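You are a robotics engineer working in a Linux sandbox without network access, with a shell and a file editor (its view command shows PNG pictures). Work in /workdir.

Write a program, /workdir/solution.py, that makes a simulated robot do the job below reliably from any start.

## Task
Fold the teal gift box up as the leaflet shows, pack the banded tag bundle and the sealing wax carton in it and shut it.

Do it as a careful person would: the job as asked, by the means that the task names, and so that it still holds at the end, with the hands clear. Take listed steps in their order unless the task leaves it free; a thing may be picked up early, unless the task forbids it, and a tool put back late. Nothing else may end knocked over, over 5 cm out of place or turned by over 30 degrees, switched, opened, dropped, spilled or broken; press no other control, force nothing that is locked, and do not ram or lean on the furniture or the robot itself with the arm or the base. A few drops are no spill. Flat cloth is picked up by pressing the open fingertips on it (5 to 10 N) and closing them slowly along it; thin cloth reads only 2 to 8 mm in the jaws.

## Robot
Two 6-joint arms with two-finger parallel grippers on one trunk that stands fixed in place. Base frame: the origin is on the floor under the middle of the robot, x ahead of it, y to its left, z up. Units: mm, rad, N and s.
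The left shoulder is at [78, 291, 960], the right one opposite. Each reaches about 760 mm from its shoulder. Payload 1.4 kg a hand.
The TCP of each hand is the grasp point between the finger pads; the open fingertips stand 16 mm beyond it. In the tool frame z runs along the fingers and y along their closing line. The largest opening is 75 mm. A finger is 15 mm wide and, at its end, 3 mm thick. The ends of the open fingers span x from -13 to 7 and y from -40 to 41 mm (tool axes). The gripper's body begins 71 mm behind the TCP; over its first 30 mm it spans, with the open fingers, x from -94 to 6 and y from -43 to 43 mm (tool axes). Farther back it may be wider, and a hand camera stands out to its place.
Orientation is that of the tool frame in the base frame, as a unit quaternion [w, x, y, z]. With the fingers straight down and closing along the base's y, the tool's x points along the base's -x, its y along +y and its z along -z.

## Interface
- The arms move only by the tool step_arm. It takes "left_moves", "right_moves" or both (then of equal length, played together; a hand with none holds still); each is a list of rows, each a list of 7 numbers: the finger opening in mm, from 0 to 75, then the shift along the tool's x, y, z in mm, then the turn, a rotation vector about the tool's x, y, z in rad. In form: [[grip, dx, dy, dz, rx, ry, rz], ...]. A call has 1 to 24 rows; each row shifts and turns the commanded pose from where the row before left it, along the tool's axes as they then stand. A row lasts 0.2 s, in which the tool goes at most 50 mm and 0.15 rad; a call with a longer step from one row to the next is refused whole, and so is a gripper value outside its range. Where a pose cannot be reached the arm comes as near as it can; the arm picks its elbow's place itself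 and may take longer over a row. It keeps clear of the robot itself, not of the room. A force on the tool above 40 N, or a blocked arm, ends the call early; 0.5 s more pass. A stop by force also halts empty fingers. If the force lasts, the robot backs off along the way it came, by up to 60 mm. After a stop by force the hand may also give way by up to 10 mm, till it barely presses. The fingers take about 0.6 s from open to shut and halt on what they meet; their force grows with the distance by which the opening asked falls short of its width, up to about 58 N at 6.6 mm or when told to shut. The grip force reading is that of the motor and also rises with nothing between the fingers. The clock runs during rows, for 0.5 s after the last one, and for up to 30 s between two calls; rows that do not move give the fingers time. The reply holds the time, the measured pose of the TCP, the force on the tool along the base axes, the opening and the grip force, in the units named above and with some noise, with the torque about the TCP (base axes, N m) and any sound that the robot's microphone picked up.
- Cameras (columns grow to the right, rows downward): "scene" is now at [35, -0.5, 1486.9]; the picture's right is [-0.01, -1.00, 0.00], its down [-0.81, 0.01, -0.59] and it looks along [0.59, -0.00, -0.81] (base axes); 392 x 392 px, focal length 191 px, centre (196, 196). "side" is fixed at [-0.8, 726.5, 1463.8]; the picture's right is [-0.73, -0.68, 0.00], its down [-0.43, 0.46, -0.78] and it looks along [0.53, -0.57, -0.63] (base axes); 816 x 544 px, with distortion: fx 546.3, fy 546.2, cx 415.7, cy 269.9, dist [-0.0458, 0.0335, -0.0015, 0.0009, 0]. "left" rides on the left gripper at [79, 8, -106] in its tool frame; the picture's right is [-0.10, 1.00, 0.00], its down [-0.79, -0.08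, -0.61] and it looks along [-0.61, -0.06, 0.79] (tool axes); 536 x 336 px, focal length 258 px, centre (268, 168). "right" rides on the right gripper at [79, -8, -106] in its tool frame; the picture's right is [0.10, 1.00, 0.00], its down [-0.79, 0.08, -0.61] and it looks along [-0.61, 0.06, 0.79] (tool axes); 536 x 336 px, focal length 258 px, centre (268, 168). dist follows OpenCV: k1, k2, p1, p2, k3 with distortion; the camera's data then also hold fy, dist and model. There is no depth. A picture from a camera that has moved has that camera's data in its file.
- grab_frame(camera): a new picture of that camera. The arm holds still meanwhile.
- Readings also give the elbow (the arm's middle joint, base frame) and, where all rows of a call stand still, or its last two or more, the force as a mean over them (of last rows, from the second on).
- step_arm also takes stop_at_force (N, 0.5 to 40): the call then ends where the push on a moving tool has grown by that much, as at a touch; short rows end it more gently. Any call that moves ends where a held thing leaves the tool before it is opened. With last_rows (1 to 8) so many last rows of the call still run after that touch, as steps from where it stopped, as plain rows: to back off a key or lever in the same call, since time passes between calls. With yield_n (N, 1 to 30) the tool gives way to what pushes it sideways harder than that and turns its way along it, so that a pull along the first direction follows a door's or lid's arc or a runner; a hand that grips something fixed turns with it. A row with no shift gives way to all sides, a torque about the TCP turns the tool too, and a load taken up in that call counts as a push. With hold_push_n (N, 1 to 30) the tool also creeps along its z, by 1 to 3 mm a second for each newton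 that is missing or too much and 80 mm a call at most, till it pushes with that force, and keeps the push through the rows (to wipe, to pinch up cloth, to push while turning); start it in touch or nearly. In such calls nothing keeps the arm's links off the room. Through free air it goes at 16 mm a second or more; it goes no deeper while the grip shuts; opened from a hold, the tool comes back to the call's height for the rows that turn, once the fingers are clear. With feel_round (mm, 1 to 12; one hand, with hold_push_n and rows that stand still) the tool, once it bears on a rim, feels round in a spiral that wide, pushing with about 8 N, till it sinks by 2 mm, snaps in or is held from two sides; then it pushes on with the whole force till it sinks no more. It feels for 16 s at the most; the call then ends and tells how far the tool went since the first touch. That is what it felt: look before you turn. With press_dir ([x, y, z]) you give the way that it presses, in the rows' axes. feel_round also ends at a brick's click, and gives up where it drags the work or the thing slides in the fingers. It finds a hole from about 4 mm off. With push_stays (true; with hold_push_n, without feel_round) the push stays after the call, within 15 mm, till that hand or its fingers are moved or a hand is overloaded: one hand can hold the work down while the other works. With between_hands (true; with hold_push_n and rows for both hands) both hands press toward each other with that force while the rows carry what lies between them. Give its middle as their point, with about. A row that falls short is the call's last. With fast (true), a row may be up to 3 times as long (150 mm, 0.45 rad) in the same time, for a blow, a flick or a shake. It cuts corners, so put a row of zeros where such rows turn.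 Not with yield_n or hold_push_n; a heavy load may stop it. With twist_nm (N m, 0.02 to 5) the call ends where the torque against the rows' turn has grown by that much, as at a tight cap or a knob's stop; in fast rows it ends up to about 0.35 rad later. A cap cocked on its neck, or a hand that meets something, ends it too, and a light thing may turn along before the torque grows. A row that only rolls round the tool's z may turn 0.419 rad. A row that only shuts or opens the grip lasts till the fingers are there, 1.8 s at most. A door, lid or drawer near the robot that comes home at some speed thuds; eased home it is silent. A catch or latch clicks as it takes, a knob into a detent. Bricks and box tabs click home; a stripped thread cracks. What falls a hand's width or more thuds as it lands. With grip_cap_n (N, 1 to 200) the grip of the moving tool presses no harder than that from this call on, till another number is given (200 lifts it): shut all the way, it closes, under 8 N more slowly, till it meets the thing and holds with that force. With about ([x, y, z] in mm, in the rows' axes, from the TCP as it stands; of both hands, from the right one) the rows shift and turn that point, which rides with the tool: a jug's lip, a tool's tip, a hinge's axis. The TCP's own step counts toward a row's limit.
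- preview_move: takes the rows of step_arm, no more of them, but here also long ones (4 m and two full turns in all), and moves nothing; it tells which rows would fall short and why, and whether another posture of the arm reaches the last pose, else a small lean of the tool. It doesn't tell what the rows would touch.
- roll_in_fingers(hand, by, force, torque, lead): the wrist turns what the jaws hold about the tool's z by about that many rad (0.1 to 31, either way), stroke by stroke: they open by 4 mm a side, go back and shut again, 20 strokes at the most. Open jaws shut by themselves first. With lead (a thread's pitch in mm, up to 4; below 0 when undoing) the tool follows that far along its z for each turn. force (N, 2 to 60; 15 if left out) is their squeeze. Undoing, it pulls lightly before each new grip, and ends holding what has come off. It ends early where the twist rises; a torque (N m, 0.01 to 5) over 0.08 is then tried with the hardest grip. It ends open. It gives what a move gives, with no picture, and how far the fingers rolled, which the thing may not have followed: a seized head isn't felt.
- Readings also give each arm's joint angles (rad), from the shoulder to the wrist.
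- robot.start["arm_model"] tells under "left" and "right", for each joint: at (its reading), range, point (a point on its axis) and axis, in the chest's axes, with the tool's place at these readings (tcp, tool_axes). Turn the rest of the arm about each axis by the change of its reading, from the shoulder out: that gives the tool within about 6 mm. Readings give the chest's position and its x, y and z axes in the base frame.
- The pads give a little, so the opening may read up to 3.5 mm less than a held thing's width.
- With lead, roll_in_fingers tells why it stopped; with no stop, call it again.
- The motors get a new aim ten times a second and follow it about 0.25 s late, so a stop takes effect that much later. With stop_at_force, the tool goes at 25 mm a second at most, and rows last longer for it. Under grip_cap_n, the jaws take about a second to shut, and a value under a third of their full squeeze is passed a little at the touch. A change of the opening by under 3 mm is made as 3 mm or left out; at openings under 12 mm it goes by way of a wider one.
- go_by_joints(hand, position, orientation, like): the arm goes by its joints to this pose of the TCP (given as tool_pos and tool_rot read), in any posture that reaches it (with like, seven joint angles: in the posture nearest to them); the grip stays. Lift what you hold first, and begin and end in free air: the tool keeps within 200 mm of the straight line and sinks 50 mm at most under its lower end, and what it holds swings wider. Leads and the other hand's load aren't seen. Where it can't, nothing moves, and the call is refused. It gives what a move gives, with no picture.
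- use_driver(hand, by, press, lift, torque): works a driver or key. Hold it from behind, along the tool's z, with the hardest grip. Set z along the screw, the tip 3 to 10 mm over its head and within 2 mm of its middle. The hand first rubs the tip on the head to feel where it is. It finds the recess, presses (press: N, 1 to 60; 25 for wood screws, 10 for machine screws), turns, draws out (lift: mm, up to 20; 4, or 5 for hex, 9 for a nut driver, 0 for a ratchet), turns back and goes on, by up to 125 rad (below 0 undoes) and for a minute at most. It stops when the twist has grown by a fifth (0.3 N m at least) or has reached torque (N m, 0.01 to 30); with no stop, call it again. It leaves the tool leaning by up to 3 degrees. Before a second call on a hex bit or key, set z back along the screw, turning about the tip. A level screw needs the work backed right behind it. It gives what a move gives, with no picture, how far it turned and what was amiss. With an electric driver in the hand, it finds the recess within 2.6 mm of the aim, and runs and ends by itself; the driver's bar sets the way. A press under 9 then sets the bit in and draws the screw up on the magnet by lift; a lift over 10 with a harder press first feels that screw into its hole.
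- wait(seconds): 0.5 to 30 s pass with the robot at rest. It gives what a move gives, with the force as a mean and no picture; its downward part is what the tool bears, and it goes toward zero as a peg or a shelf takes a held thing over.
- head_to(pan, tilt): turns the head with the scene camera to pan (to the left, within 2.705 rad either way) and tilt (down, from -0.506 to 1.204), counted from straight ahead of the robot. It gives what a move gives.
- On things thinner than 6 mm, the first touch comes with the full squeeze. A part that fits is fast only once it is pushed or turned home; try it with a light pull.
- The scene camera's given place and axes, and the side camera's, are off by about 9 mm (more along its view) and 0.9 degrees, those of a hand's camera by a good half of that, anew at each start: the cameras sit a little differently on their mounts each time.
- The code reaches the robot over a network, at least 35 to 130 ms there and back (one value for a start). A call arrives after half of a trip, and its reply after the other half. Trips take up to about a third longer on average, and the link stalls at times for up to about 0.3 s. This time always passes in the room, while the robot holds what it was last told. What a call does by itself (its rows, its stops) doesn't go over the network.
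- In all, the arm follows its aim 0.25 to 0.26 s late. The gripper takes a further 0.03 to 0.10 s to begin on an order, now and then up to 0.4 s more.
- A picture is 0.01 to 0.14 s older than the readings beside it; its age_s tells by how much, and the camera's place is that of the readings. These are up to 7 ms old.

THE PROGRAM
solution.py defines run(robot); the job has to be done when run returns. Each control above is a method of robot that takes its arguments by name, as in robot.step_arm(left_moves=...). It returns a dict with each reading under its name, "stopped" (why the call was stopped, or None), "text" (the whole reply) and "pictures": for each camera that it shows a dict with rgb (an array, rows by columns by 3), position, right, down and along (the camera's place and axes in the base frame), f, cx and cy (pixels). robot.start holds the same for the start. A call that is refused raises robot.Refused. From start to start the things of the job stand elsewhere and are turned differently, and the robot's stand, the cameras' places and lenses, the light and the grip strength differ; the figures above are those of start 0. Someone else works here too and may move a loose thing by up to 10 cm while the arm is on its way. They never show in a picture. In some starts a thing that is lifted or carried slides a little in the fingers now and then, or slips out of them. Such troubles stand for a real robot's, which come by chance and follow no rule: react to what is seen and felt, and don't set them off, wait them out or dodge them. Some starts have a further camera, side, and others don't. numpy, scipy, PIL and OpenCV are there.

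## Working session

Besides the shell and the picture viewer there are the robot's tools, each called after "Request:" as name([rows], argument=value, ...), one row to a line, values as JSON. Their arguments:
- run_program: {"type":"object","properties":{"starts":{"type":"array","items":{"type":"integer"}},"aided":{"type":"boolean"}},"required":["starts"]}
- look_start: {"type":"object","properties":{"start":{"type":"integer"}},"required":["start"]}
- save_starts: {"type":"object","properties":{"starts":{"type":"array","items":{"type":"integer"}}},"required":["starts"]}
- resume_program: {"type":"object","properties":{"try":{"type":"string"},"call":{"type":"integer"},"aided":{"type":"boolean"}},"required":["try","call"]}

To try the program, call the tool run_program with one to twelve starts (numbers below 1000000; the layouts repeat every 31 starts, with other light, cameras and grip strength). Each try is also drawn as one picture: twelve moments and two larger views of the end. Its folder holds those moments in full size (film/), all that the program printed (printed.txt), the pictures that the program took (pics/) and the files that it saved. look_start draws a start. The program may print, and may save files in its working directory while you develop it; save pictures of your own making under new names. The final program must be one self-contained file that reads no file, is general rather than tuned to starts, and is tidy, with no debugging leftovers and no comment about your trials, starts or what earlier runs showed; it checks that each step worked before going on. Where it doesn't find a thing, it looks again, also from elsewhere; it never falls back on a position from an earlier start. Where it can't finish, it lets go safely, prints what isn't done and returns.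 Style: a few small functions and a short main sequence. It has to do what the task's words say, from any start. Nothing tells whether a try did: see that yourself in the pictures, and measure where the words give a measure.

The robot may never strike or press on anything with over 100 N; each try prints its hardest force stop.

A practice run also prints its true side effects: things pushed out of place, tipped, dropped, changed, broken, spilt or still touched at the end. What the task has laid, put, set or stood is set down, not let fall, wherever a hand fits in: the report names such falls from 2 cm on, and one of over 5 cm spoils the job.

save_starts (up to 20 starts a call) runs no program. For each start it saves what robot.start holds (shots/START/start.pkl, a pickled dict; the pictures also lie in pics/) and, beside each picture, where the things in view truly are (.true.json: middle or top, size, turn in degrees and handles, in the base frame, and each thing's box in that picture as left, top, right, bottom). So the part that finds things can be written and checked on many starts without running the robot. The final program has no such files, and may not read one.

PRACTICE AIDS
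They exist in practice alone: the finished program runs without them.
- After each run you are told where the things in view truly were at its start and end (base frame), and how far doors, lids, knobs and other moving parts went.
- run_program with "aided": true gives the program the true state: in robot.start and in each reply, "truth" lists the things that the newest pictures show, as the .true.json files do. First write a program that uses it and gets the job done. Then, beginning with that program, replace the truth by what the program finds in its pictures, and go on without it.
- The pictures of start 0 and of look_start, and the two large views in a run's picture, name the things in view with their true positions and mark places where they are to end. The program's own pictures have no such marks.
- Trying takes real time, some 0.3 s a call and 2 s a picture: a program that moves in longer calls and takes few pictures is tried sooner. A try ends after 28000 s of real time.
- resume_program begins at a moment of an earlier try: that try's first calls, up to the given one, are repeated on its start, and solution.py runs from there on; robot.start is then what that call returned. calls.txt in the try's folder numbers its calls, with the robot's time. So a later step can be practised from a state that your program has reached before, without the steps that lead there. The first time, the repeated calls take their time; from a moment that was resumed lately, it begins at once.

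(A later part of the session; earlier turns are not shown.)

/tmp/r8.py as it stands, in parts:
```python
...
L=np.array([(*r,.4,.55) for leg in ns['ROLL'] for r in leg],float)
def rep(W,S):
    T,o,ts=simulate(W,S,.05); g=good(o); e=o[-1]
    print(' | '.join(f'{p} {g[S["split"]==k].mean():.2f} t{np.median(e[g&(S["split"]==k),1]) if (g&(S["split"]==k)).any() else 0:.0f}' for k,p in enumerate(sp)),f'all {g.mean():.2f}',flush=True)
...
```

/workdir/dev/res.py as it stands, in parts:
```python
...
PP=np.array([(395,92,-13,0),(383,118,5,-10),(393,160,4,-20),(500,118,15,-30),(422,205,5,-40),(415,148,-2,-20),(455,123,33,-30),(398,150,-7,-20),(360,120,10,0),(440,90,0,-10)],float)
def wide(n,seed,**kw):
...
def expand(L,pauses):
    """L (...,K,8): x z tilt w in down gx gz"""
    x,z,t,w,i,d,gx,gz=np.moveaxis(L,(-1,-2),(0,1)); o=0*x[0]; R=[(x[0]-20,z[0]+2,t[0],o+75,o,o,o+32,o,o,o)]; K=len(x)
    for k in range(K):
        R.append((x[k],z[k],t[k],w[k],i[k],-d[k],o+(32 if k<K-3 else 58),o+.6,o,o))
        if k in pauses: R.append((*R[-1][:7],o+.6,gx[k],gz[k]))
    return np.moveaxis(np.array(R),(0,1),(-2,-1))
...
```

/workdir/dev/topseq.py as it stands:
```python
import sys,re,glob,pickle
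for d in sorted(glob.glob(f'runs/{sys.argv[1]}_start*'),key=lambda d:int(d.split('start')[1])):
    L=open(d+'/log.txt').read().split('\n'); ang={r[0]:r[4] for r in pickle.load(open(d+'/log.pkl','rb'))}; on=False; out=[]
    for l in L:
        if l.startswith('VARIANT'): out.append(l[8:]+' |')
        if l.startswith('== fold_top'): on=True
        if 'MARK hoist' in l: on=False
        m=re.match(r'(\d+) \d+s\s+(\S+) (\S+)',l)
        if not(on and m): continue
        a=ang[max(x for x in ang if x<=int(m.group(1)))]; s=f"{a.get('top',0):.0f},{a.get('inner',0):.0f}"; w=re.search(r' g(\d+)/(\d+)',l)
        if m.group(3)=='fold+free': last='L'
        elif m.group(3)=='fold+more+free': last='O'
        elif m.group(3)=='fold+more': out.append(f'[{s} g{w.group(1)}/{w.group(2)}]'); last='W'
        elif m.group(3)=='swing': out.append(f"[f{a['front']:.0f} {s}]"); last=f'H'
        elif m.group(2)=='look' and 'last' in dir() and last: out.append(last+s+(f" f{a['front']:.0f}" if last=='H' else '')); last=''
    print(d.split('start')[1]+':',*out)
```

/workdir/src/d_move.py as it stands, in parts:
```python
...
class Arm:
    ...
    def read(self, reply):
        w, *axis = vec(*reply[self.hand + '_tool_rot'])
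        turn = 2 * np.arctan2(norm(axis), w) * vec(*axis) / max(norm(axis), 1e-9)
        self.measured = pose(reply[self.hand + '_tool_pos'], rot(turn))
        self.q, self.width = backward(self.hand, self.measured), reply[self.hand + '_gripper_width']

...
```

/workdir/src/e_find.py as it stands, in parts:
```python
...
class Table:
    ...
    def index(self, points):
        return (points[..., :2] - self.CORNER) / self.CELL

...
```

```bash
cd /workdir; cat dev/rsim.py dev/res.py; cat /tmp/r8.py; ls /tmp/es_*
```

```text
"""quasi-static batch simulation of the roll (dev only). x inward, z up from the front hinge axis, u lateral."""
import numpy as np,sys
exec(open('/workdir/src/a_geo.py').read())
D=np.pi/180
PL=[(413,133,0),(360,170,0),(420,120,-15),(380,150,20),(450,110,5),(400,190,-10)]
def tool_of(place,x,z,tilt,w,pitch):
    B=flat_pose(*place)@flat_pose(0,-86.6,90,0); R=hand_axes(0,tilt,0,pitch); pt=vec(0,-w/2,TIP)
    return B@pose(vec(x,0,z+1.4)-R@pt,R),pt,B
def best_pitch(place,W):
    return max(range(-40,41,10),key=lambda p:min(min(joint_room(backward(RIGHT,tool_of(place,*w[:4],p)[0])) for w in W),.14)-.002*abs(p))
def scen(n,seed=0,splits=((30,30),),**kw):
    r=np.random.default_rng(seed); S={}
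    sp=np.array(splits,float)[np.arange(n)%len(splits)]; S['split']=np.arange(n)%len(splits)
    S['t0'],S['i0']=(sp+r.normal(0,2.5,(n,2))).T; S['vt']=sp[:,0]<10; S['vi']=sp[:,1]<10
    S['f0']=r.uniform(42,54,n); S['s0']=r.uniform(78,81,n); S['e0']=r.uniform(72,84,n)
    S['mu']=r.uniform(.35,.45,n); S['muf']=r.uniform(.85,1.3,n); S['k']=r.uniform(.8,1.2,(n,7))*r.uniform(.9,1.1,(n,1))
    S['dx']=r.normal(0,2.5,n); S['dz']=r.normal(0,2.5,n); S['dth']=r.normal(0,1,n)*D; S['st']=r.uniform(.7,1.4,(n,6)); S['pl']=r.integers(0,len(PL),n)
    S['held']=np.ones(n,bool); S['bias']=r.normal(0,.4,(n,6))*STICTION
    S['gain']=np.ones(n); S['sn']=np.full(n,81.); S['cf']=np.full(n,1e-3); S['cc']=np.full(n,1e-3); S['kb']=np.full(n,50.); S['k4']=np.full(n,1e7); S['kv']=np.full(n,4.); S['yv']=np.full(n,17.)
    for k,v in kw.items(): S[k]=S[k]*0+v
    return S
def simulate(W,S,dt=.04,trace=False):
    """W rows: x,z,tilt,w,Fx,Fz,cap,duration"""
    W=np.array(W,float); n=len(S['mu']); W=W if W.ndim==3 else np.repeat(W[None],n,0)
    ts=np.r_[0,np.cumsum(W[0,1:,7])]; T=np.arange(0,ts[-1]+.3,dt); rowsT=np.arange(0,T[-1]+.4,.2)
    M=np.array([np.interp(rowsT,ts,e) for e in np.eye(len(ts))]).T; W=W.copy(); W0=W.copy()
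    pit=S['pit']; B=(flat_pose(*S['place'].T)@flat_pose(0,-86.6,90,0))[:,None]
    def ip(A):
        k=T/.2; i=k.astype(int); f=(k-i).reshape(-1,*[1]*(A.ndim-2)); return A[:,i]*(1-f)+A[:,i+1]*f
    def commands():
        path=M@W[...,:7]
        R=spin(path[...,2]*D,(0,-1,0))@hand_axes(0)@spin(pit*D,(0,1,0))[:,None]; pt=np.stack([0*path[...,3],-path[...,3]/2,0*path[...,3]+TIP],-1)
        Tt=B@pose(np.stack([path[...,0],0*path[...,0],path[...,1]+1.4],-1)-(R@pt[...,None])[...,0],R); qs=backward(RIGHT,Tt); slack=np.zeros_like(qs)
        for k in range(1,len(rowsT)): slack[:,k]=np.clip(slack[:,k-1]+(qs[:,k]-qs[:,k-1])/.002,-1,1)
        F=turned(B,np.stack([path[...,4],0*path[...,4],path[...,5]],-1))*S['gain'][:,None,None]; cs=pushing(RIGHT,qs,pt,F)-qs+STICTION*slack+S['bias'][:,None]
        pl,ln,_=chain(RIGHT,qs); vv=np.cross(ln,apply(Tt,FINGERTIPS)[...,None,:]-pl)@B[...,:3,:3]; js=np.stack([vv[...,0],vv[...,2],-(ln@B[...,:3,1:2])[...,0]],-2)
        return ip(qs),ip(cs),ip(js),ip(path)
    QW,QC,JJ,P=commands(); P0=P.copy(); fb={int(round(t/dt)):j for j,t in enumerate(ts) if W.shape[2]>8 and W[:,j,8:].any()}
    # dofs: f t i sA eA sB eB | dq6 | w
    q=np.zeros((n,16)); q[:,:7]=np.c_[S['f0'],S['t0'],S['i0'],np.where(S['held'],89,81),S['e0'],S['s0'],S['e0']]*D; q[:,13]=P[:,0,3]
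    K=vec(6.4,3.1,3.1,5.7,1.3,5.7,1.3)*S['k']/D; band=vec(5,6,6,8.5,8,8.5,8)*D; fr=K*band
    rest=q[:,:7]-band; rest[:,[3,5]]=(S['sn'][:,None]-8.5)*D; q[:,5]+=(S['sn']-81)*D; virgin=np.c_[S['vt'],S['vi']]; rest[:,1:3][virgin]=0
    KP=STIFFNESS*1000; fj=KP*STICTION*S['st']; v=np.zeros((n,16)); out=[]; ar=np.arange(n)
    KN=60.; L=vec(51,6.7,47.7); lam=None
    for k in range(len(T)):
        if k in fb:
            j=fb[k]; W[:,j+1:,:2]-=(W[:,j,8:10]*np.clip(out[-1][:,12:14],-15,15))[:,None]; QW,QC,JJ,P=commands()
        x,z,tilt,w,_,_,cap=P[:,k].T; J3=JJ[:,k]; qdot=(QW[:,k]-QW[:,max(k-1,0)])/dt
        def centre(p): p=p.T; return np.c_[p[0]+p[3]/2*cos(p[2]),p[1]+p[3]/2*sin(p[2]),p[2]*D]
        hw=centre(P[:,max(k-1,0)]); hv=(centre(P[:,k])-hw)/dt
        h=hw+np.c_[S['dx'],S['dz'],S['dth']]+(J3@q[:,7:13,None])[...,0]; hr=h-np.c_[S['dx'],S['dz'],S['dth']]; h=h+J3[:,:,3]*q[:,14:15]; h[:,0]+=q[:,15]
        ang=np.cumsum(q[:,:3],1); d=np.stack([-np.cos(ang),np.sin(ang)],-1); H=np.concatenate([np.zeros((n,1,2)),np.cumsum(d*L[:,None],1)],1)
        def chainJ(p,j):       # velocity (x,z) of a point on panel j
            J=np.zeros((n,2,16))
            for m in range(j+1): r=p-H[:,m]; J[:,0,m]=r[:,1]; J[:,1,m]=-r[:,0]
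            return J
        jaw=np.c_[np.cos(h[:,2]),np.sin(h[:,2])]; up=np.c_[-jaw[:,1],jaw[:,0]]
        def handJ(p,s):
            r=p-h[:,:2]; J=np.zeros((n,2,16)); J[:,0,7:13]=J3[:,0]-r[:,1:]*J3[:,2]; J[:,1,7:13]=J3[:,1]+r[:,:1]*J3[:,2]; J[:,:,13]=s*jaw/2; J[:,:,14]=J[:,:,10]; J[:,0,15]=1
            return J,hv[:,:2]+hv[:,2:]*np.c_[-r[:,1],r[:,0]]
        C=[]
        def near(p,j):
            a=np.clip(((p-H[:,j])*d[:,j]).sum(1),0,L[j]); c=H[:,j]+a[:,None]*d[:,j]; e=p-c; r=norm(e,axis=1)+1e-9; return c,e/r[:,None],r
        def add(gap_,nn,J2,v0,mu,Ju=None):
            cr=S['cf'] if mu is S['muf'] else S['cc']
            tt=np.c_[-nn[:,1],nn[:,0]]; R=np.stack([nn,tt],1)
            C.append((gap_,np.concatenate([R@J2,np.zeros((n,1,16)) if Ju is None else Ju[:,None]],1),np.c_[(R@v0[...,None])[...,0],np.zeros(n)],mu,cr))
        for b in(3,5):
            s,e=q[:,b],q[:,b+1]; rad=np.c_[np.cos(s),0*s,np.sin(s)]; inn=np.c_[-np.sin(s),0*s,np.cos(s)]; X=vec(0,1,0)   # (u out,x,z)
            al=-np.cos(e)[:,None]*X+np.sin(e)[:,None]*inn; no=np.sin(e)[:,None]*X+np.cos(e)[:,None]*inn
            for (a,l,o),js in(((49.3,37.7,1.4),(1,2)),((49.3,37.7,-1.4),(0,1,2)),((39.5,58,-1.4),(0,)),((4,58,-1.4),(0,)),((8,58,1.4),(2,)),((39.5,58,1.4),(2,))):
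                p3=a*rad+l*al+o*no+3.3*X; Je=np.zeros((n,3,16)); Je[:,0,b]=-p3[:,2]; Je[:,2,b]=p3[:,0]; Je[:,:,b+1]=l*no-o*al
                for j in js:
                    c,nn,r=near(p3[:,1:],j); inw=np.c_[d[:,j,1],-d[:,j,0]]; sg=np.where(((nn*inw).sum(1)<-.99)&(r<4),-1,1)
                    add(sg*r-1.4,nn*sg[:,None],Je[:,1:]-chainJ(c,j),np.zeros((n,2)),S['mu'],Je[:,0])
        for s in(-1,1):
            tip=h[:,:2]+s*jaw*(q[:,13:14]/2+1.)+up*1.
            for j in range(3):
                c,nn,r=near(tip,j); Jh,v0=handJ(c,s); add(r-2.4,nn,Jh-chainJ(c,j),v0,S['muf'])
                p=H[:,j+1]; a=((p-tip)*up).sum(1); g=((tip-p)*jaw).sum(1)*s-2.4
                Jh,v0=handJ(p,s); add(np.where((a>0)&(g>-2.5),g,9),s*jaw,Jh-chainJ(p,j),v0,S['muf'])
        E=H[:,2]+51.6*d[:,2]; slot=(E[:,0]<7.6); Z=np.zeros((n,2)); one=np.ones((n,1))
        add(np.where(slot|(E[:,1]<.6),E[:,1]+.5,E[:,1]-1.4),one*vec(0,1),chainJ(E,2),Z,S['mu'])
        add(np.where(E[:,1]<1.1,7.6-E[:,0],9),one*vec(-1,0),chainJ(E,2),Z,S['mu'])
        G=np.stack([c[0] for c in C],1); J=np.stack([c[1] for c in C],1); V0=np.stack([c[2] for c in C],1); MU=np.stack([c[3] for c in C],1); CR=np.stack([c[4] for c in C],1)
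        act=np.argsort(G,1)[:,:12]; G,J,V0,MU,CR=(A_[ar[:,None],act] for A_ in(G,J,V0,MU,CR))
        Kh=K.copy(); Kh[:,1:3]=np.where(virgin,K[:,1:3]*S['kv'][:,None],K[:,1:3])
        Q=np.zeros((n,16)); Kd=np.zeros((n,16)); Q[:,:7]=-Kh*(q[:,:7]-rest); Kd[:,:7]=Kh
        Q[:,7:13]=KP*(QC[:,k]-q[:,7:13]); Kd[:,7:13]=KP; Kd[:,14]=S['k4']; Kd[:,15]=S['kb']; Q[:,14:]=-Kd[:,14:]*q[:,14:]
        def stop(i,lim,kk,on):
            on=on&(q[:,i]+v[:,i]*dt>lim); Q[:,i]-=on*kk*(q[:,i]-lim); Kd[:,i]+=on*kk
        stop(0,90.5*D,3e4,(q[:,3]>86*D)|(q[:,5]>86*D)); stop(3,92*D,2e4,True); stop(5,92*D,2e4,True); stop(1,135*D,1e4,True); stop(2,135*D,1e4,True)
        Q[:,3]-=S['held']*5e3*(q[:,3]-90*D); Kd[:,3]+=S['held']*5e3
        fw=8.8*(w-q[:,13]); Q[:,13]=np.clip(fw,-cap,60)/1.; Kd[:,13]=np.where(fw>-cap,8.8,0)
        damp=np.r_[K[0]*.04,KP*.05,.15,1e3,.02]*np.ones((n,1))
        for it in range(9):
            vc=(J@v[:,None,:,None])[...,0]+V0; g=G+vc[...,0]*dt; N=np.maximum(-g,0)*KN
            lam=N if it==0 else .5*(lam+N)
            on=(g<0)|(lam>.02)&(g<.02); ct=np.minimum(MU*lam/np.maximum(np.hypot(vc[...,1],vc[...,2]),.15),1/CR)
            Wt=np.stack([on*KN*dt,ct,ct],-1); rhs=np.stack([on*KN*-G,0*G,0*G],-1)-Wt*V0
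            Jf=J.reshape(n,-1,16); A=(Jf*Wt.reshape(n,-1,1)).swapaxes(1,2)@Jf; b=Q+(rhs.reshape(n,1,-1)@Jf)[:,0]
            dg=damp+Kd*dt; dg[:,:7]+=fr/np.maximum(abs(v[:,:7]),.004); cj=fj/np.maximum(abs(v[:,7:13]+qdot),.001); dg[:,7:13]+=cj; b[:,7:13]-=cj*qdot
            A[:,range(16),range(16)]+=dg; v=np.linalg.solve(A,b[...,None])[...,0]
        q=q+v*dt; q[:,13]=np.maximum(q[:,13],0)
        virgin=virgin&(abs(q[:,1:3]-rest[:,1:3])<S['yv'][:,None]*D)
        grow=np.maximum(.5*q[:,:7]-rest,0)*dt/1.5; grow[:,1:3][virgin]=0; rest=rest+grow
        o=h[:,:2]-jaw*q[:,13:14]/2
        out.append(np.c_[q[:,:7]/D,o,h[:,2]/D,q[:,13],-Q[:,13],hr[:,:2]-np.c_[np.cos(hr[:,2]),np.sin(hr[:,2])]*q[:,13:14]/2-P0[:,k,:2]])
    return T,np.array(out),ts
def good(o): e=o[-1]; return (e[:,0]>84)&(e[:,1]+e[:,2]>168)&(e[:,4]<97)&(e[:,6]<97)&(e[:,1]>50)
def show(T,o,ts,k):
    for t in list(ts)+[T[-1]]:
        r=o[min(np.searchsorted(T,t),len(T)-1),k]; print(f'{t:4.1f} f{r[0]:3.0f} t{r[1]:3.0f} i{r[2]:3.0f} sA{r[3]:3.0f} eA{r[4]:4.0f} sB{r[5]:3.0f} eB{r[6]:4.0f} o({r[7]:.0f},{r[8]:.0f}) th{r[9]:.0f} w{r[10]:.0f} G{r[11]:.0f}')
def report(W,S,splits):
    T,o,ts=simulate(W,S); g=good(o); e=o[-1]
    lock=~g&(e[:,5]<87.5)&(e[:,6]<100); esc=~g&((e[:,4]>=100)|(e[:,6]>=100))
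    print(' | '.join(f'{sp} {g[S["split"]==k].mean():.2f} L{lock[S["split"]==k].mean():.1f} E{esc[S["split"]==k].mean():.1f}' for k,sp in enumerate(splits)),f'all {g.mean():.2f}',flush=True); return T,o,ts
def behind(a,r): return -r*cos(a)-1.4*sin(a),r*sin(a)-1.4*cos(a)

def tips(f,total,r,rho,share=.45):
    t=total*share; A=51*vec(-cos(f),sin(f)); B=A+6.7*vec(-cos(f+t),sin(f+t)); a=f+total
    return vec(*behind(f,r)),B+rho*vec(-cos(a),sin(a))+1.4*vec(-sin(a),-cos(a))
def four(f,total,r,rho,tang,rad,dur,cap=32,f0=44,maxtilt=68):
    o,i=tips(f,total,r,rho); d=i-o; tilt=np.degrees(np.arctan2(d[1],d[0])); m=(o+i)/2; u=m/norm(m); F=(6.4*(f-f0)+30)/norm(m)*tang
    return (*o,min(tilt,maxtilt),min(norm(d),75),F*u[1]-rad*u[0],-F*u[0]-rad*u[1],cap,dur)
import os; os.environ['OMP_NUM_THREADS']=os.environ['OPENBLAS_NUM_THREADS']='1'
import sys,time,pickle; sys.path.insert(0,'/workdir/dev'); from rsim import *
np.set_printoptions(precision=1,suppress=True,linewidth=170)
sp=((22,76),(76,20),(50,42),(57,32),(37,60),(80,6),(7,85))
PP=np.array([(395,92,-13,0),(383,118,5,-10),(393,160,4,-20),(500,118,15,-30),(422,205,5,-40),(415,148,-2,-20),(455,123,33,-30),(398,150,-7,-20),(360,120,10,0),(440,90,0,-10)],float)
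def wide(n,seed,**kw):
    S=scen(n,seed,sp); r=np.random.default_rng(seed+1); ln=lambda m,s:m*np.exp(s*r.normal(size=n))
    S['f0']=r.uniform(43,52,n); S['e0']=r.uniform(75,84,n); S['s0']=r.uniform(79,81,n); S['place']=PP[(k:=r.integers(0,len(PP),n)),:3]; S['pit']=PP[k,3]
    S['mu']=ln(.45,.14); S['muf']=ln(.97,.2); S['cf']=ln(2,1); S['cc']=ln(.2,.8); S['kb']=ln(1.4,.5); S['k4']=ln(1e5,.3); S['kv']=ln(3,.2); S['yv']=ln(16.5,.15)
    S['k']=np.stack([ln(m,.13) for m in(.36,2.15,2.15,1,1,1,1)],1)*ln(1,.08)[:,None]; S['st']*=1.1; S['dx']=r.normal(-.5,3,n); S['dz']=r.normal(1.5,3,n); S['gain']=ln(1.05,.12)
    kw={**{k:float(v) for k,v in (a.split('=') for a in sys.argv if '=' in a)},**kw}
    if 'e0' in kw: S['e0']+=kw.pop('e0')-80
    for k,v in kw.items(): S[k]=S[k]*0+v
    return S
def reward(o,W):
    e=o[-1]; tot=e[:,1]+e[:,2]; c=lambda x:np.clip(x,0,1); ears=(np.maximum(e[:,4],e[:,6])<97)
    return good(o)+.3*c((e[:,1]-35)/30)*(tot>150)+.4*c((tot-110)/65)*ears+.2*ears+.2*c((e[:,5]-80)/8)*ears-.02*np.maximum(abs(W[:,:,4])-7,0).sum(1)-.02*np.maximum(-W[:,:,5]-10,0).sum(1)-.02*np.maximum(o[:,:,8].max(0)-42,0)
def expand(L,pauses):
    """L (...,K,8): x z tilt w in down gx gz"""
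    x,z,t,w,i,d,gx,gz=np.moveaxis(L,(-1,-2),(0,1)); o=0*x[0]; R=[(x[0]-20,z[0]+2,t[0],o+75,o,o,o+32,o,o,o)]; K=len(x)
    for k in range(K):
        R.append((x[k],z[k],t[k],w[k],i[k],-d[k],o+(32 if k<K-3 else 58),o+.6,o,o))
        if k in pauses: R.append((*R[-1][:7],o+.6,gx[k],gz[k]))
    return np.moveaxis(np.array(R),(0,1),(-2,-1))
if __name__=='__main__':
    name=sys.argv[1]; L,pauses,top=pickle.load(open(f'/tmp/es_{name}.pkl','rb')); L=np.array(L,float); r=np.random.default_rng(int(time.time())); K=len(L); t0=time.time()
    sig=np.zeros((K,8)); sig[:,:6]=(2,2,3,2.5,1,1); sig[-4:,3]=0; sig[-4:,0]=0; sig[-3:,2]=1.5; sig[0,3:6]=0; sig[list(pauses),6:]=.15*(L[list(pauses),6:].any())
    sm=np.exp(-.5*((np.arange(K)[:,None]-np.arange(K))/.8)**2); sm/=norm(sm,axis=1)[:,None]; m=0; g=0
    while time.time()-t0<float(sys.argv[2]):
        n=140; S=wide(n,r.integers(1e9)); S={k:np.concatenate([v,v]) for k,v in S.items()}; E=sm@r.normal(size=(n,K,8)); Ls=L+np.concatenate([E,-E])*sig
        Ls[...,3]=np.clip(Ls[...,3],0,75); Ls[...,2]=np.minimum(Ls[...,2],top+3); Ws=expand(Ls,pauses)
        T,o,ts=simulate(Ws,S,.06); R=np.nan_to_num(reward(o,Ws)); gr=((R[:n]-R[n:])[:,None,None]*E).mean(0)/2; m=.6*m+gr
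        L=L+1.3*m*sig; L[:,3]=np.clip(L[:,3],0,75); L[:,2]=np.minimum(L[:,2],top); g+=1
        if g%8==1: print(g,round(R.mean(),2),round(good(o).mean(),2),end='; ',flush=True)
        pickle.dump((L,pauses,top),open(f'/tmp/es_{name}.pkl','wb'))
    print(); print(L); report(expand(L,pauses),wide(350,1),sp)
import sys; sys.argv=['x']; sys.path.insert(0,'/workdir/dev'); from res import *
ns={}; s=open('/workdir/src/h_front.py').read(); exec(s[s.index('ROLL = '):s.index('def front_move')],ns)
L=np.array([(*r,.4,.55) for leg in ns['ROLL'] for r in leg],float)
def rep(W,S):
    T,o,ts=simulate(W,S,.05); g=good(o); e=o[-1]
    print(' | '.join(f'{p} {g[S["split"]==k].mean():.2f} t{np.median(e[g&(S["split"]==k),1]) if (g&(S["split"]==k)).any() else 0:.0f}' for k,p in enumerate(sp)),f'all {g.mean():.2f}',flush=True)
if __name__=='__main__':
  for ks in ((.36,2.15),(1,1),(1,2.15)):
    S=wide(210,1); S['k'][:,0]*=ks[0]/.36; S['k'][:,1:3]*=ks[1]/2.15; S['kv']*=4/3; print(ks); rep(expand(L,(2,4,6,8,11)),S)
/tmp/es_a.log
/tmp/es_a.pkl
/tmp/es_a0.pkl
/tmp/es_b.log
/tmp/es_b.pkl
/tmp/es_b0.pkl
/tmp/es_c.pkl
/tmp/es_d.pkl
/tmp/es_e.pkl
```

```bash
cd /workdir; cat dev/abc_.py | head -70; ls runs | tail -70 | tr '\n' ' '
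```

```text
import sys; args=sys.argv[1:]; sys.argv=['x']; sys.path.insert(0,'/workdir/dev'); from res import *
from rolls import rolls,names
ns={}; s=open('/workdir/old/src_057/h_front.py').read(); exec(s[s.index('ROLL = '):s.index('def front_move')],ns)
L=np.array([(*r,.4,.55) for leg in ns['ROLL'] for r in leg],float); W=expand(L,(2,4,6,8,11)); W[:-3,6]=32
RS=[r for r in rolls('/workdir/runs/052_start*') if r['a0']['front']>25]
ends=[4,7,10,13,17,20]
P=dict(kf=(.5,.5),kt=(1.2,.5),ks=(.7,.5),ke=(1,.5),mu=(.45,.3),muf=(1.1,.3),cf=(1.5,1.2),cc=(.2,1),kb=(1.6,.7),k4=(1e5,.5),kv=(3,.3),yv=(20,.2),gain=(1.05,.15),stf=(1.1,.25))
mean=np.log([v[0] for v in P.values()]+[1,1]); sd=np.array([v[1] for v in P.values()]+[3,3.]); rng=np.random.default_rng(int(args[0])); m0,s0=mean.copy(),sd.copy()
def run(X):
    G=len(X); n=G*len(RS); S=scen(n,1); p={k:np.repeat(np.exp(X[:,i]),len(RS)) for i,k in enumerate(P)}; rep=lambda f:np.array([f(r) for r in RS]*G,float)
    a=rep(lambda r:[r['a0'][k] for k in names(r)]); S.update(f0=a[:,0],t0=a[:,1],i0=a[:,2],s0=a[:,5],e0=np.minimum(a[:,6],82),vt=a[:,1]<10,vi=a[:,2]<10,place=rep(lambda r:r['box']),pit=rep(lambda r:r['opt'][1]))
    S['k']=np.c_[p['kf'],p['kt'],p['kt'],p['ks'],p['ke'],p['ks'],p['ke']]; S['st']=p['stf'][:,None]+0*S['st']; S['bias']*=0; S['dth']*=0; S['dx']=np.repeat(X[:,-2],len(RS)); S['dz']=np.repeat(X[:,-1],len(RS))
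    for k in('mu','muf','cf','cc','kb','k4','kv','yv','gain'): S[k]=p[k]
    T,o,ts=simulate(W,S,.06); o=np.nan_to_num(o[np.minimum(np.searchsorted(T,ts[ends]+[0,0,0,0,0,.25]),len(T)-1)]); loss=np.zeros((G,len(RS)))
    for j,r in enumerate(RS):
        for l in r['legs']:
            sim=o[l['k'],j::len(RS)][:,[0,1,2,5,12,13,10]]; real=vec(*[l['a'][k] for k in names(r)])[[0,1,2,5]]; e=(sim-np.r_[real,l['off'],l['w']])/(3,6,6,1.5,3,5,3)
            loss[:,j]+=np.log1p(e**2/2).sum(1)
    return loss.sum(1),o
t0=time.time()
while time.time()-t0<float(args[1]):
    X=mean+sd*rng.normal(size=(48,len(mean))); loss=run(X)[0]+2*(((X-m0)/s0)**2).sum(1); best=X[np.argsort(loss)[:10]]
    sd=np.sqrt(.75*sd**2+.25*((best-mean)**2).mean(0)); mean=.4*mean+.6*best.mean(0); print(round(np.median(loss)),end=' ',flush=True)
print(); print({k:float(f'{np.exp(v):.3g}') for k,v in zip(P,mean)},mean[-2:],(sd/s0).round(1)); loss,o=run(mean[None])
for j,r in enumerate(RS):
    for l in r['legs']: print(j,l['k'],[round(l['a'][n]) for n in names(r)],l['off'].round(),l['w'],'|',o[l['k'],j][[0,1,2,5,6,12,13,10]].round())
038_start12 039_start12 040_start12 041_start12 042_start12 043_start12 044_start12 045_start12 046_start12 047_start12 048_start12 049_start0 049_start12 049_start14 049_start2 049_start23 049_start3 049_start5 049_start7 050_start0 050_start12 050_start14 050_start19 050_start2 050_start23 050_start27 050_start5 050_start6 050_start9 051_start0 051_start12 051_start14 051_start19 051_start2 051_start21 051_start23 051_start25 051_start27 051_start5 051_start6 051_start9 052_start1 052_start10 052_start11 052_start14 052_start21 052_start23 052_start25 052_start27 052_start3 052_start6 052_start7 052_start8 053_start9 054_start7 055_start7 056_start7 057_start9 058_start1 058_start10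 058_start11 058_start14 058_start21 058_start23 058_start25 058_start27 058_start3 058_start6 058_start7 058_start8 
```

```bash
cd /workdir; python3 - <<'E'
s=open('dev/res.py').read()
s=s.replace("sp=((22,76),(76,20),(50,42),(57,32),(37,60),(80,6),(7,85))","sp=((46,44),(42,38),(52,40),(38,52),(60,30),(30,60),(46,48))")
a=s.index("    S['f0']=r.uniform(43"); b=s.index("    kw={**{k:float")
s=s[:a]+"""    S['f0']=r.uniform(38,52,n); S['e0']=r.uniform(75,84,n); S['s0']=r.uniform(78,81,n); S['place']=PP[(k:=r.integers(0,len(PP),n)),:3]; S['pit']=PP[k,3]
    S['mu']=ln(.52,.12); S['muf']=ln(.88,.18); S['cf']=ln(.5,.8); S['cc']=ln(.13,.7); S['kb']=ln(2.2,.45); S['k4']=ln(1.1e5,.3); S['kv']=ln(2.9,.15); S['yv']=ln(20,.1)
    S['k']=np.stack([ln(m,s) for m,s in((.29,.22),(1.5,.14),(1.5,.14),(.36,.3),(1,.2),(.36,.3),(1,.2))],1)*ln(1,.12)[:,None]; S['st']*=1.15; S['dx']=r.normal(-2,3,n); S['dz']=r.normal(-.3,3,n); S['gain']=ln(1.04,.1)
"""+s[b:]
s=s.replace("+.3*c((e[:,1]-35)/30)*(tot>150)","+.6*c((e[:,1]-50)/32)*(tot>150)")
open('dev/res.py','w').write(s)
E
cat > /tmp/r9.py <<'E'
exec(open('/tmp/r8.py').read().split("if __name__")[0])
import pickle
rep(expand(L,(2,4,6,8,11)),wide(280,1))
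pickle.dump((L,(2,4,6,8,11),51),open('/tmp/es_f.pkl','wb'))
L2=L.copy(); L2[:3,4]+=(.5,1,1.5); L2[2,0]+=3
rep(expand(L2,(2,4,6,8,11)),wide(280,1))
pickle.dump((L2,(2,4,6,8,11),51),open('/tmp/es_g.pkl','wb'))
print(len(L))
E
time python3 /tmp/r9.py
```

```text
(46, 44) 0.80 t78 | (42, 38) 0.75 t77 | (52, 40) 0.72 t79 | (38, 52) 0.90 t77 | (60, 30) 0.62 t86 | (30, 60) 0.85 t69 | (46, 48) 0.82 t78 all 0.78
(46, 44) 0.75 t78 | (42, 38) 0.85 t79 | (52, 40) 0.68 t81 | (38, 52) 0.93 t77 | (60, 30) 0.72 t89 | (30, 60) 0.88 t70 | (46, 48) 0.88 t78 all 0.81
15
real	0m14.668s
user	0m14.304s
sys	0m0.212s
```

```bash
cd /workdir; (nohup nice python3 dev/res.py f 2400 > /tmp/es_f.log 2>&1 &) ; (nohup nice python3 dev/res.py g 2400 > /tmp/es_g.log 2>&1 &)
python3 dev/topseq.py 052; python3 dev/topseq.py 058
```

```text
1:
3:
6:
7:
8:
10:
11:
14:
21:
23:
25:
27:
1: 2 14 16 | L1,17 L2,38 [10,149 g13/2] W2,74 O2,80 [f69 -1,14] H1,48 f34
3: 2 14 22 | L0,17 L-0,28 L0,32 L0,35 [11,120 g23/0] W1,60 O6,88 [f54 2,28] H3,56 f24
6: 2 14 30 | L-0,17 L-0,28 L1,37 [11,143 g14/0] W2,73 O5,88 [f69 2,11] H4,48 f31
7: 2 22 16 | L-0,16 L-0,26 L1,33 L0,35 [8,135 g15/0] W1,70 O7,88 [f56 4,24] H4,52 f26
8: 2 22 22 | L-0,17 L-0,28 L0,34 L0,36 [10,128 g20/0] W1,66 O6,88 [f56 4,25] H4,54 f26
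10: 2 22 30 | L-0,17 L-0,28 L0,34 L0,36 [9,144 g12/1] W1,72 O4,88 [f71 1,10] H3,45 f34
11: 4.5 14 16 | L-0,17 L-0,24 L0,32 L1,35 [9,128 g18/1] W1,67 O5,88 [f67 2,14] H3,43 f33
14: 4.5 14 22 | L1,15 L1,26 L2,34 [10,136 g13/0] W3,67 O7,88 [f66 4,13] H5,46 f31
21: 4.5 14 30 | L-0,17 L-0,29 L1,34 L1,36 [9,128 g14/0] W1,65 O5,88 [f67 2,12] H3,47 f32
23: 4.5 22 16 | L2,14 L4,25 L4,33 [15,115 g25/0] W5,59 O8,88 [f70 4,9] H6,45 f32
25: 4.5 22 22 | L1,17 L-0,28 L1,34 L0,36 [8,142 g13/0] W1,71 O6,88 [f64 3,16] H4,45 f32
27: 4.5 22 30 | L1,15 L0,26 L0,36 [9,108 g13/0] W0,56 O2,88 [f68 -2,17] H-0,53 f30
```

```bash
cd /workdir; cat src/j_shut.py; sed -n 1,99p src/e_find.py | grep -n "def sight" -A32
```

```text
# ---------------------------------------------------------------- the lid

def lid_frames(rig, back, lid, **others):
    return panel_frames({**rig.belief.angles(), 'back': back, 'lid': lid, **others})


def slope(rig):
    """How far the lid is from lying flat on the box."""
    return 180 - rig.belief.angles()['back'] - rig.belief.angles()['lid']


def lift_move(rig):
    """The jaws take the flap and swing the lid up, and with it the back wall, whose crease is the softer; a side wall is held down."""
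    def build(pitch, flip):
        at, angles = across((0, 0), 90, 0, pitch, flip), rig.belief.angles()

        def on_flap(back, width, radius=14, grip=None):
            lid = angles['lid'] + max(back - angles['back'], 0) / 6
            _, v, z = apply(lid_frames(rig, back, lid)['flap'], (0, 300.6 + radius, 0))
            return at(v, z, min(back + lid + angles['flap'] - 90, 25), width, pace=30, grip=grip)
        rest, swing = angles['back'], [on_flap(back, 3, grip=0) for back in (12, 26, 40, 56) if back > angles['back'] + 5]
        return dict(above=[on_flap(rest, 36, 75)], down=[on_flap(rest, 36)], grip=still(on_flap(rest, 3, grip=0), 5), swing=swing + still(swing[-1], 11),
                    free=[on_flap(40, 3, grip=0), on_flap(20, 3, grip=0), on_flap(20, 40), on_flap(20, 40), on_flap(20, 40, 75)])
    return Move(rig, LEFT, build, ('flap', 'lid'), {'swing': {'back': 56, 'lid': 9}, 'free': {'back': 20}},
                pinch_move(rig, RIGHT, 12, ((20, 0, -20, 40), .0002)), pitch=PITCHES, flip=FLIPS)


def lift_lid(rig):
    """Creases the back wall, so that the lid stands far enough off the table for a finger to get under it."""
    for _ in range(4):
        if 180 - slope(rig) > 8:
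            return
        make_room(rig, [lift_move(rig)], lambda: lid_moves(rig), 0)
        move = lift_move(rig)
        move.begin()
        move.do('above', 'down', grip_cap_n=200)
        move.do('grip', grip_cap_n=25)
        if rig.arms[LEFT].width < 8.5:
            move.do('swing', 'free', brace=.01) or move.let_go()
        else:
            rig.go({LEFT: move.aims['down'] * 2 + move.aims['above']})
        move.holder.let_go()
        rig.belief.expect('back', 17, 8)
        rig.belief.loosen(('lid', 'flap'), 4)
        sight(rig, LEFT, 5, 2.5)
    raise Trouble("the back wall's crease does not stay folded")


def sweep_move(rig):
    """A finger slips under the lid and pushes it up till the back wall stands. Then the jaws open:
    the upper finger folds the lid over till the lower one meets the back wall."""
    def build(pitch, flip):
        at, (back, lid) = across((0, 86.6), -90, 0, pitch, flip), (rig.belief.angles()[name] for name in ('back', 'lid'))

        def under(back, lid, reach, force):
            aim, _ = touching(lid_frames(rig, back, lid), 'lid', (0, 137.6 + reach), at(0, 0, 48, 0).axes, drop=np.clip((65 - back - lid) * .6, 0, 22))
            return aim.but(push=force * vec(0, -sin(back + lid), cos(back + lid)), pace=20)
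        if back + lid < 70:
            first = under(max(back, 8), lid, 140, 0)
            stages = dict(above=[first.eased(0, 40, 25)], near=[first.eased(0, 25, 0), first], swing=[
                under(rise, lid + rise / 11, reach, force) for rise, reach, force in ((28, 135, 0), (48, 110, .5), (68, 75, 1.5), (90, 46, 3)) if rise > back + 5])
            stages['swing'] += stroke(at, (2, 97, 48, 0, 3, 0), *[(-44, 42, 50, 72, 3, 1)] * 3)
        else:
            x = -51 * cos(back) - 50 * cos(back + lid) - 62
            stages = dict(above=[at(x - 30, 80, 50, 72, -1)], near=[at(x, 42, 50, 72, -1)], swing=stroke(at, (x, 42, 50, 72, 0, 0), (x / 2, 42, 50, 72, 2, 1)))
        force = 11 if lid < 20 else 4
        return dict(stages, fold=stroke(at, (-40, 42, 50, 72, 3, 1), (-30, 44, 50, 72, force, force / 2), (-1.4, 44, 50, 72, .7 * force + 2, 4), (-1.4, 43, 44, 64, 6, 4),
                                        (-1.4, 42, 35, 54, 4, 4.5)), hold=[at(-1.4, 42, 35, 54, -1, (.5, -4.5))],
                    down=stroke(at, (-1.4, 42, 35, 54, 0, 4.5), (-1.4, 42, 24, 48, 0, 6)), home=[at(-1.4, 42, 16, 46, -1, (.5, -7.5))],
                    free=[at(-6, 46, 20, 50, -1), at(-30, 60, 35, 60, -1), at(-110, 60, 45, 60, -1), at(-130, 90, 45, 60, -1)])
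    folds = {'swing': {'back': 90, 'lid': 10}, **{stage: {'back': 90, 'lid': lid} for stage, lid in (('fold', 66), ('hold', 66), ('down', 80), ('home', 90), ('free', 90))}}
    return Move(rig, LEFT, build, ('back', 'lid', 'flap'), folds, backstop(rig), pitch=(range(-45, 46, 15), .002), flip=FLIPS)


def backstop(rig):
    """Two open fingertips stand against the front wall."""
    def build(flip, lean, toward):
        aim, _ = touching(panel_frames(rig.belief.angles()), 'front', (0, -126), hand_axes(180 * flip, lean, 90 + toward), 66)
        return dict(above=[aim.eased(0, -16, 50)], down=[aim.eased(0, -14, 0)], hold=[aim.shifted(0, -1, 0).but(pace=8)],
                    free=[aim.eased(0, -22, 4), aim.eased(0, -50, 70)])
    return Move(rig, RIGHT, build, FRONT, flip=FLIPS, lean=((45, 52), 0), toward=((0, -15, 15, -30, 30), .003))


def tuck_move(rig, start=None):
    """A shut finger bends the flap in till it lies flat on the finger, upright, and leads it down behind the front wall.
    Then it presses the lid home."""
    def build(flip, pitch):
        at, rest, high = across((0, 0), 90, 0, pitch, flip), rig.belief.angles()['flap'], start or np.clip(slope(rig), 17, 40)

        def on_flap(rise, flap, force, tilt=14):
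            aim, back = touching(lid_frames(rig, 89, 91 - rise, flap=flap), 'flap', (0, 329), at(0, 0, tilt, 0).axes)
            hinge = vec(0, 86.6, 52.4) - aim.place
            return aim.but(push=hinge / norm(hinge) * force, pace=8), back
        first, back = on_flap(high, rest, 0, 30)
        bend = [on_flap(high, rest + t * (90 + high - rest), 7 * t, 30 - 16 * t)[0] for t in (.25, .5, .75, 1)]
        down = [on_flap(rise, 90 + rise, 8.5)[0] for rise in np.linspace(high, 12, 4)]
        home = Aim((0, -55, 55), first.axes, 0, push=(0, 0, -9), pace=8)
        return dict(above=[on_flap(high, rest, 0, 42)[0].eased(0, -45, 15)], bend=[first.eased(*10 * back), first, *bend, *still(down[0], 3)],
                    down=down[1:] + still(down[-1], 2), over=[down[-1].eased(0, 0, 1), down[-1].eased(0, -12, 6), down[-1].eased(0, -16, 45)],
                    home=[home.eased(0, 0, 40), *landing(home), *still(home, 12)], free=[home.eased(), home.eased(0, -60, 75)])
    folds = {stage: {'back': 89, 'lid': lid} for stage, lid in (('above', 66), ('bend', 66), ('down', 80), ('over', 85), ('home', 90), ('free', 90))}
    return Move(rig, RIGHT, build, ('lid', 'flap'), folds, flip=FLIPS, pitch=(range(-40, 41, 10), .002))


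def lid_moves(rig):
    return [sweep_move(rig), tuck_move(rig, 24)]


def lower_lid(rig, sweep):
    """Swings the lid over till it stands a little open under the left finger; tells whether it got there."""
    sweep.begin()
    done = all(sweep.do(*stages, brace=.7, grip_cap_n=200) and sweep.lag(stages[-1]) < 18 for stages in (('above', 'near', 'swing'), ('fold', 'hold')))
    if not done:
        sweep.let_go()
    sweep.holder.let_go()
    rig.belief.expect('back', *(89, 3) if done else (45, 15))
    rig.belief.expect('lid', *(66, 9) if done else (20, 20))
    return done


def tuck_in(rig, sweep):
    tuck = tuck_move(rig)
    tuck.choose()
    tuck.come()
    for _ in range(5):
        tuck.rebuild()
        tuck.do('above')
        rig.belief.unsettle(4, 2)
        if not (rig.look(RIGHT) or rig.look('scene')) or 19 < slope(rig) < 32:
            break
        change = np.clip(.5 * (slope(rig) - 25), -8, 8)
        for stage in ('hold', 'down', 'home'):
            sweep.aims[stage] = [aim.shifted(0, 0, -change) for aim in sweep.aims[stage]]
        sweep.do('hold', 'hold', 'hold')
        rig.belief.expect('lid', rig.belief.angles()['lid'] + change, 7)
    tuck.rebuild()
    tuck.holder, sweep.landed = sweep, rig.off_aim(LEFT, sweep.aims['hold'][-1])
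    tuck.do('above', 'bend', brace=.6)
    tuck.do('down', brace=.6, meanwhile='down')
    tuck.do('over', 'home', brace=.6, meanwhile='home')
    tuck.let_go()
    sweep.let_go()


def shut(rig):
    for _ in range(5):
        lift_lid(rig)
        make_room(rig, lid_moves(rig), enough=.02)
        sweep = sweep_move(rig)
        if lower_lid(rig, sweep):
            tuck_in(rig, sweep)
            rig.take(rig.robot.wait(seconds=2))
            expect_all(rig, {'near wing': 92, 'far wing': 92, 'flap': 90}, 4)
            rig.belief.expect('back', 85, 7)
            rig.belief.expect('lid', 78, 15)
        search(rig, rig.belief.place.copy(), (42, 42, 12))
        if slope(rig) < 8:
            return
        rig.belief.expect('flap', 68, 8)
        rig.look('scene')
    raise Trouble('the lid does not stay shut')
54:def sight(rig, hand, shift=3, turn=1.5):
55-    """Looks at the box, which may have moved a little. Tells whether that hand saw it; if not, it was found from afar."""
56-    for more in (1, 5):
57-        rig.belief.unsettle(shift * more, turn * more)
58-        if rig.look(hand):
59-            return True
60-    search(rig, rig.belief.place.copy(), (112, 112, 36))
61-    return False
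62-
63-
64-class Table:
65-    """Where the table's near edge runs and where its top is free, from a scene picture of the flat blank."""
66-    CELL, CORNER, SHAPE = 5, vec(100, -600), (160, 280)
67-
68-    def __init__(self, rig, picture):
69-        cells = raised(self.CORNER + self.CELL * np.indices(self.SHAPE).reshape(2, -1).T, TABLE)
70-        r, g, b, teal = (seen_at(rig, picture, image, cells).reshape(self.SHAPE)
71-                         for image in (*cv2.split(picture['rgb'].astype(np.float32)), picture['teal']))
72-        blank = np.zeros(self.SHAPE, np.uint8)
73-        for _, _, _, outline in PANELS.values():
74-            cv2.fillConvexPoly(blank, np.round(self.index(apply(rig.belief.box(), raised(outline)))[:, ::-1]).astype(np.int32), 1)
75-        away, yellow = distance_transform_edt(blank == 0) * self.CELL, (2 * g - r - b) / (r + g + 20)
76-        usual = np.nanpercentile(yellow[(away > 15) & (away < 60) & (teal < 0)], 70)
77-        self.bare = (teal < .05) & ((yellow > .55 * usual) | (np.minimum(r, g) > 246))
78-        self.edge = self.near_edge(binary_opening(self.bare, np.ones((4, 4))), away > 15)
79-        taken = ~self.bare & (away > 15) & np.isfinite(teal) & (self.inside(cells).reshape(self.SHAPE) > 12)
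80-        self.free = distance_transform_edt(~binary_opening(taken, np.ones((3, 3)))) * self.CELL
81-
82-    def index(self, points):
83-        return (points[..., :2] - self.CORNER) / self.CELL
84-
85-    def near_edge(self, bare, uncovered):
86-        """The line x = a + b y on which most columns of the map begin to be table."""
```

```bash
cd /workdir; cat dev/topseq.py; for r in runs/051_start* runs/052_start*; do echo -n "$(basename $r): "; awk '/== fold top/{f=1} f&&/MARK/{exit} f' $r/log.txt | grep -E " l (grip|fold)" | sed -E 's/^[0-9]+ [0-9]+s +l //; s/e\[[^]]*\]//; s/box\[[^]]*\]//; s/(nfe|ffe|near|far)=[-0-9]+//g; s/fold\+more\+free/O/; s/fold\+free/L/; s/g75\/[0-9]+//' | tr -s ' ' | tr '\n' '|'; echo; done
```

```text
import sys,re,glob,pickle
for d in sorted(glob.glob(f'runs/{sys.argv[1]}_start*'),key=lambda d:int(d.split('start')[1])):
    L=open(d+'/log.txt').read().split('\n'); ang={r[0]:r[4] for r in pickle.load(open(d+'/log.pkl','rb'))}; on=False; out=[]
    for l in L:
        if l.startswith('VARIANT'): out.append(l[8:]+' |')
        if l.startswith('== fold_top'): on=True
        if 'MARK hoist' in l: on=False
        m=re.match(r'(\d+) \d+s\s+(\S+) (\S+)',l)
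        if not(on and m): continue
        a=ang[max(x for x in ang if x<=int(m.group(1)))]; s=f"{a.get('top',0):.0f},{a.get('inner',0):.0f}"; w=re.search(r' g(\d+)/(\d+)',l)
        if m.group(3)=='fold+free': last='L'
        elif m.group(3)=='fold+more+free': last='O'
        elif m.group(3)=='fold+more': out.append(f'[{s} g{w.group(1)}/{w.group(2)}]'); last='W'
        elif m.group(3)=='swing': out.append(f"[f{a['front']:.0f} {s}]"); last=f'H'
        elif m.group(2)=='look' and 'last' in dir() and last: out.append(last+s+(f" f{a['front']:.0f}" if last=='H' else '')); last=''
    print(d.split('start')[1]+':',*out)
051_start0: grip g67/14 |L top=11 |grip g66/15 |L top=18 |grip g66/16 |L g74/0 top=24 inner=2 |grip g49/10 top=34 inner=7|L inner=19 |O g26/0 top=87 inner=22 |
051_start12: grip g69/8 |L top=5 |grip g65/11 |L top=13 inner=2 |grip g68/17 |L top=21 |grip g67/13 |L top=27 inner=3 |grip g53/5 top=34 inner=8|L top=46 |O g74/0 top=79|
051_start14: 
051_start19: grip g67/14 |L top=13 |grip g68/14 |L g53/0 inner=2 |grip g66/11 |L top=22 |grip g67/14 |L top=37|grip g39/9 top=42 inner=5|L g22/1 front=2 top=78 inner=13 |O top=59 |O top=84 |
051_start2: grip g66/9 |L top=4 inner=13|grip g64/14 |L inner=28 |grip g32/5 top=15 inner=57|L top=34 inner=30 |O top=57 inner=32 |
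051_start21: grip g65/10 |L top=9 |grip g63/11 inner=2|L inner=5 top=13 |grip g64/10 |L inner=8 top=16 |grip g64/15 |L inner=12 top=18 |grip g47/4 inner=24 top=32|L inner=14 top=49 |O top=79|
051_start23: grip g2/34 |grip g68/9 |L inner=3 top=3 |grip g65/14 |L inner=15 top=5 |grip g66/14 |L inner=32 top=7 |grip g46/9 inner=43|L inner=45 |O inner=76 |O inner=87|
051_start25: grip g66/11 |L top=12 |grip g64/15 |L top=18 |grip g66/14 |L top=24 inner=2 |grip g45/16 inner=8|L top=26 inner=29 |O top=36 inner=65 |
051_start27: grip g66/14 |L g74/0 top=6 inner=9 |grip g66/11 |L inner=23|grip g40/4 top=19 inner=47|L top=38 inner=28|O top=61 inner=31|
051_start5: grip g66/15 |L top=4 |grip g65/8 |L top=6 inner=9 |grip g66/15 |L inner=22 |grip g55/10 inner=24|L top=9 inner=44 |O inner=87|
051_start6: grip g68/10 |L top=5 |grip g66/13 |L top=12 inner=3 |grip g69/14 |L top=19 |grip g68/16 inner=4|L nbe=86 fbe=87 top=25 |grip g46/12 top=26 inner=7|L g22/1 front=2 top=56 inner=47 |O g14/0 top=71 inner=32 |
051_start9: grip g68/9 |L inner=16 top=3|grip g69/14 |L g74/0 inner=37|grip g37/6 inner=66 top=12|L inner=38 top=42|O inner=43 top=52|
052_start1: grip g69/12 |L inner=2 top=12 |grip g71/15 |L top=22 |grip g70/16 inner=4|L top=38|grip g50/5 inner=9 top=54|L inner=5 top=57|O top=88|
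052_start10: grip g68/9 |L g74/0 top=6 inner=8 |grip g66/16 |L top=8 inner=17 |grip g65/10 |L top=6 inner=28 |grip g42/7 top=10 inner=42|L inner=46 |O g17/1 inner=102 |O inner=84 |
052_start11: grip g67/14 |L g74/0 top=5 |grip g67/11 |L top=14 |grip g67/15 |L top=20 inner=2 |grip g69/9 |L top=28 |grip g53/9 top=32 inner=5|L top=47 inner=7 fbe=84 |O g16/0 top=102 inner=9 |O top=84|
052_start14: grip g70/14 |L inner=15 top=5 |grip g71/10 |L inner=38|grip g37/11 inner=71 top=16|L inner=38 top=38|O g74/0 inner=46 top=48 |
052_start21: grip g68/10 |L top=14 |grip g68/16 |L g74/0 top=21 |grip g65/10 |L top=26 |grip g45/4 inner=9 top=46|L inner=3 top=53|O g16/0 top=98 |
052_start23: grip g70/10 |L |grip g70/9 |L inner=16 top=5|grip g72/12 |L inner=40|grip g49/7 inner=59 top=11|L inner=40 top=32|O g60/0 inner=56 top=47|
052_start25: grip g2/33 |grip g64/8 |L top=6 inner=6 |grip g66/13 |L top=8 inner=18 |grip g66/14 |L inner=40|grip g46/8 top=6 inner=50|L top=10 |O inner=85 |
052_start27: grip g68/10 |L top=8 |grip g67/13 |L top=16 inner=2 |grip g68/14 |L top=23 |grip g56/10 inner=4|L inner=28 |O top=29 inner=32 |O top=53 inner=37 |
052_start3: grip g70/16 |L top=6 |grip g69/10 |L top=15 |grip g70/16 inner=2|L top=24 |grip g55/10 top=36 inner=8|L top=46 |O top=80|
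052_start6: grip g68/10 |L |grip g67/9 |L top=4 inner=14 |grip g69/14 |L top=6 inner=32 |grip g51/9 inner=44|L g53/0 inner=46 |O top=6 inner=68 |O inner=86|
052_start7: grip g69/11 |L top=13 |grip g70/16 |L top=19 |grip g71/8 inner=3|L top=27 |grip g38/9 top=38 inner=8|L g17/1 front=4 top=86 inner=21|O top=71 |O top=82|
052_start8: grip g67/14 |L inner=12 top=5|grip g65/12 |L inner=27 |grip g48/4 inner=42 top=12|L inner=47|O inner=85|
```

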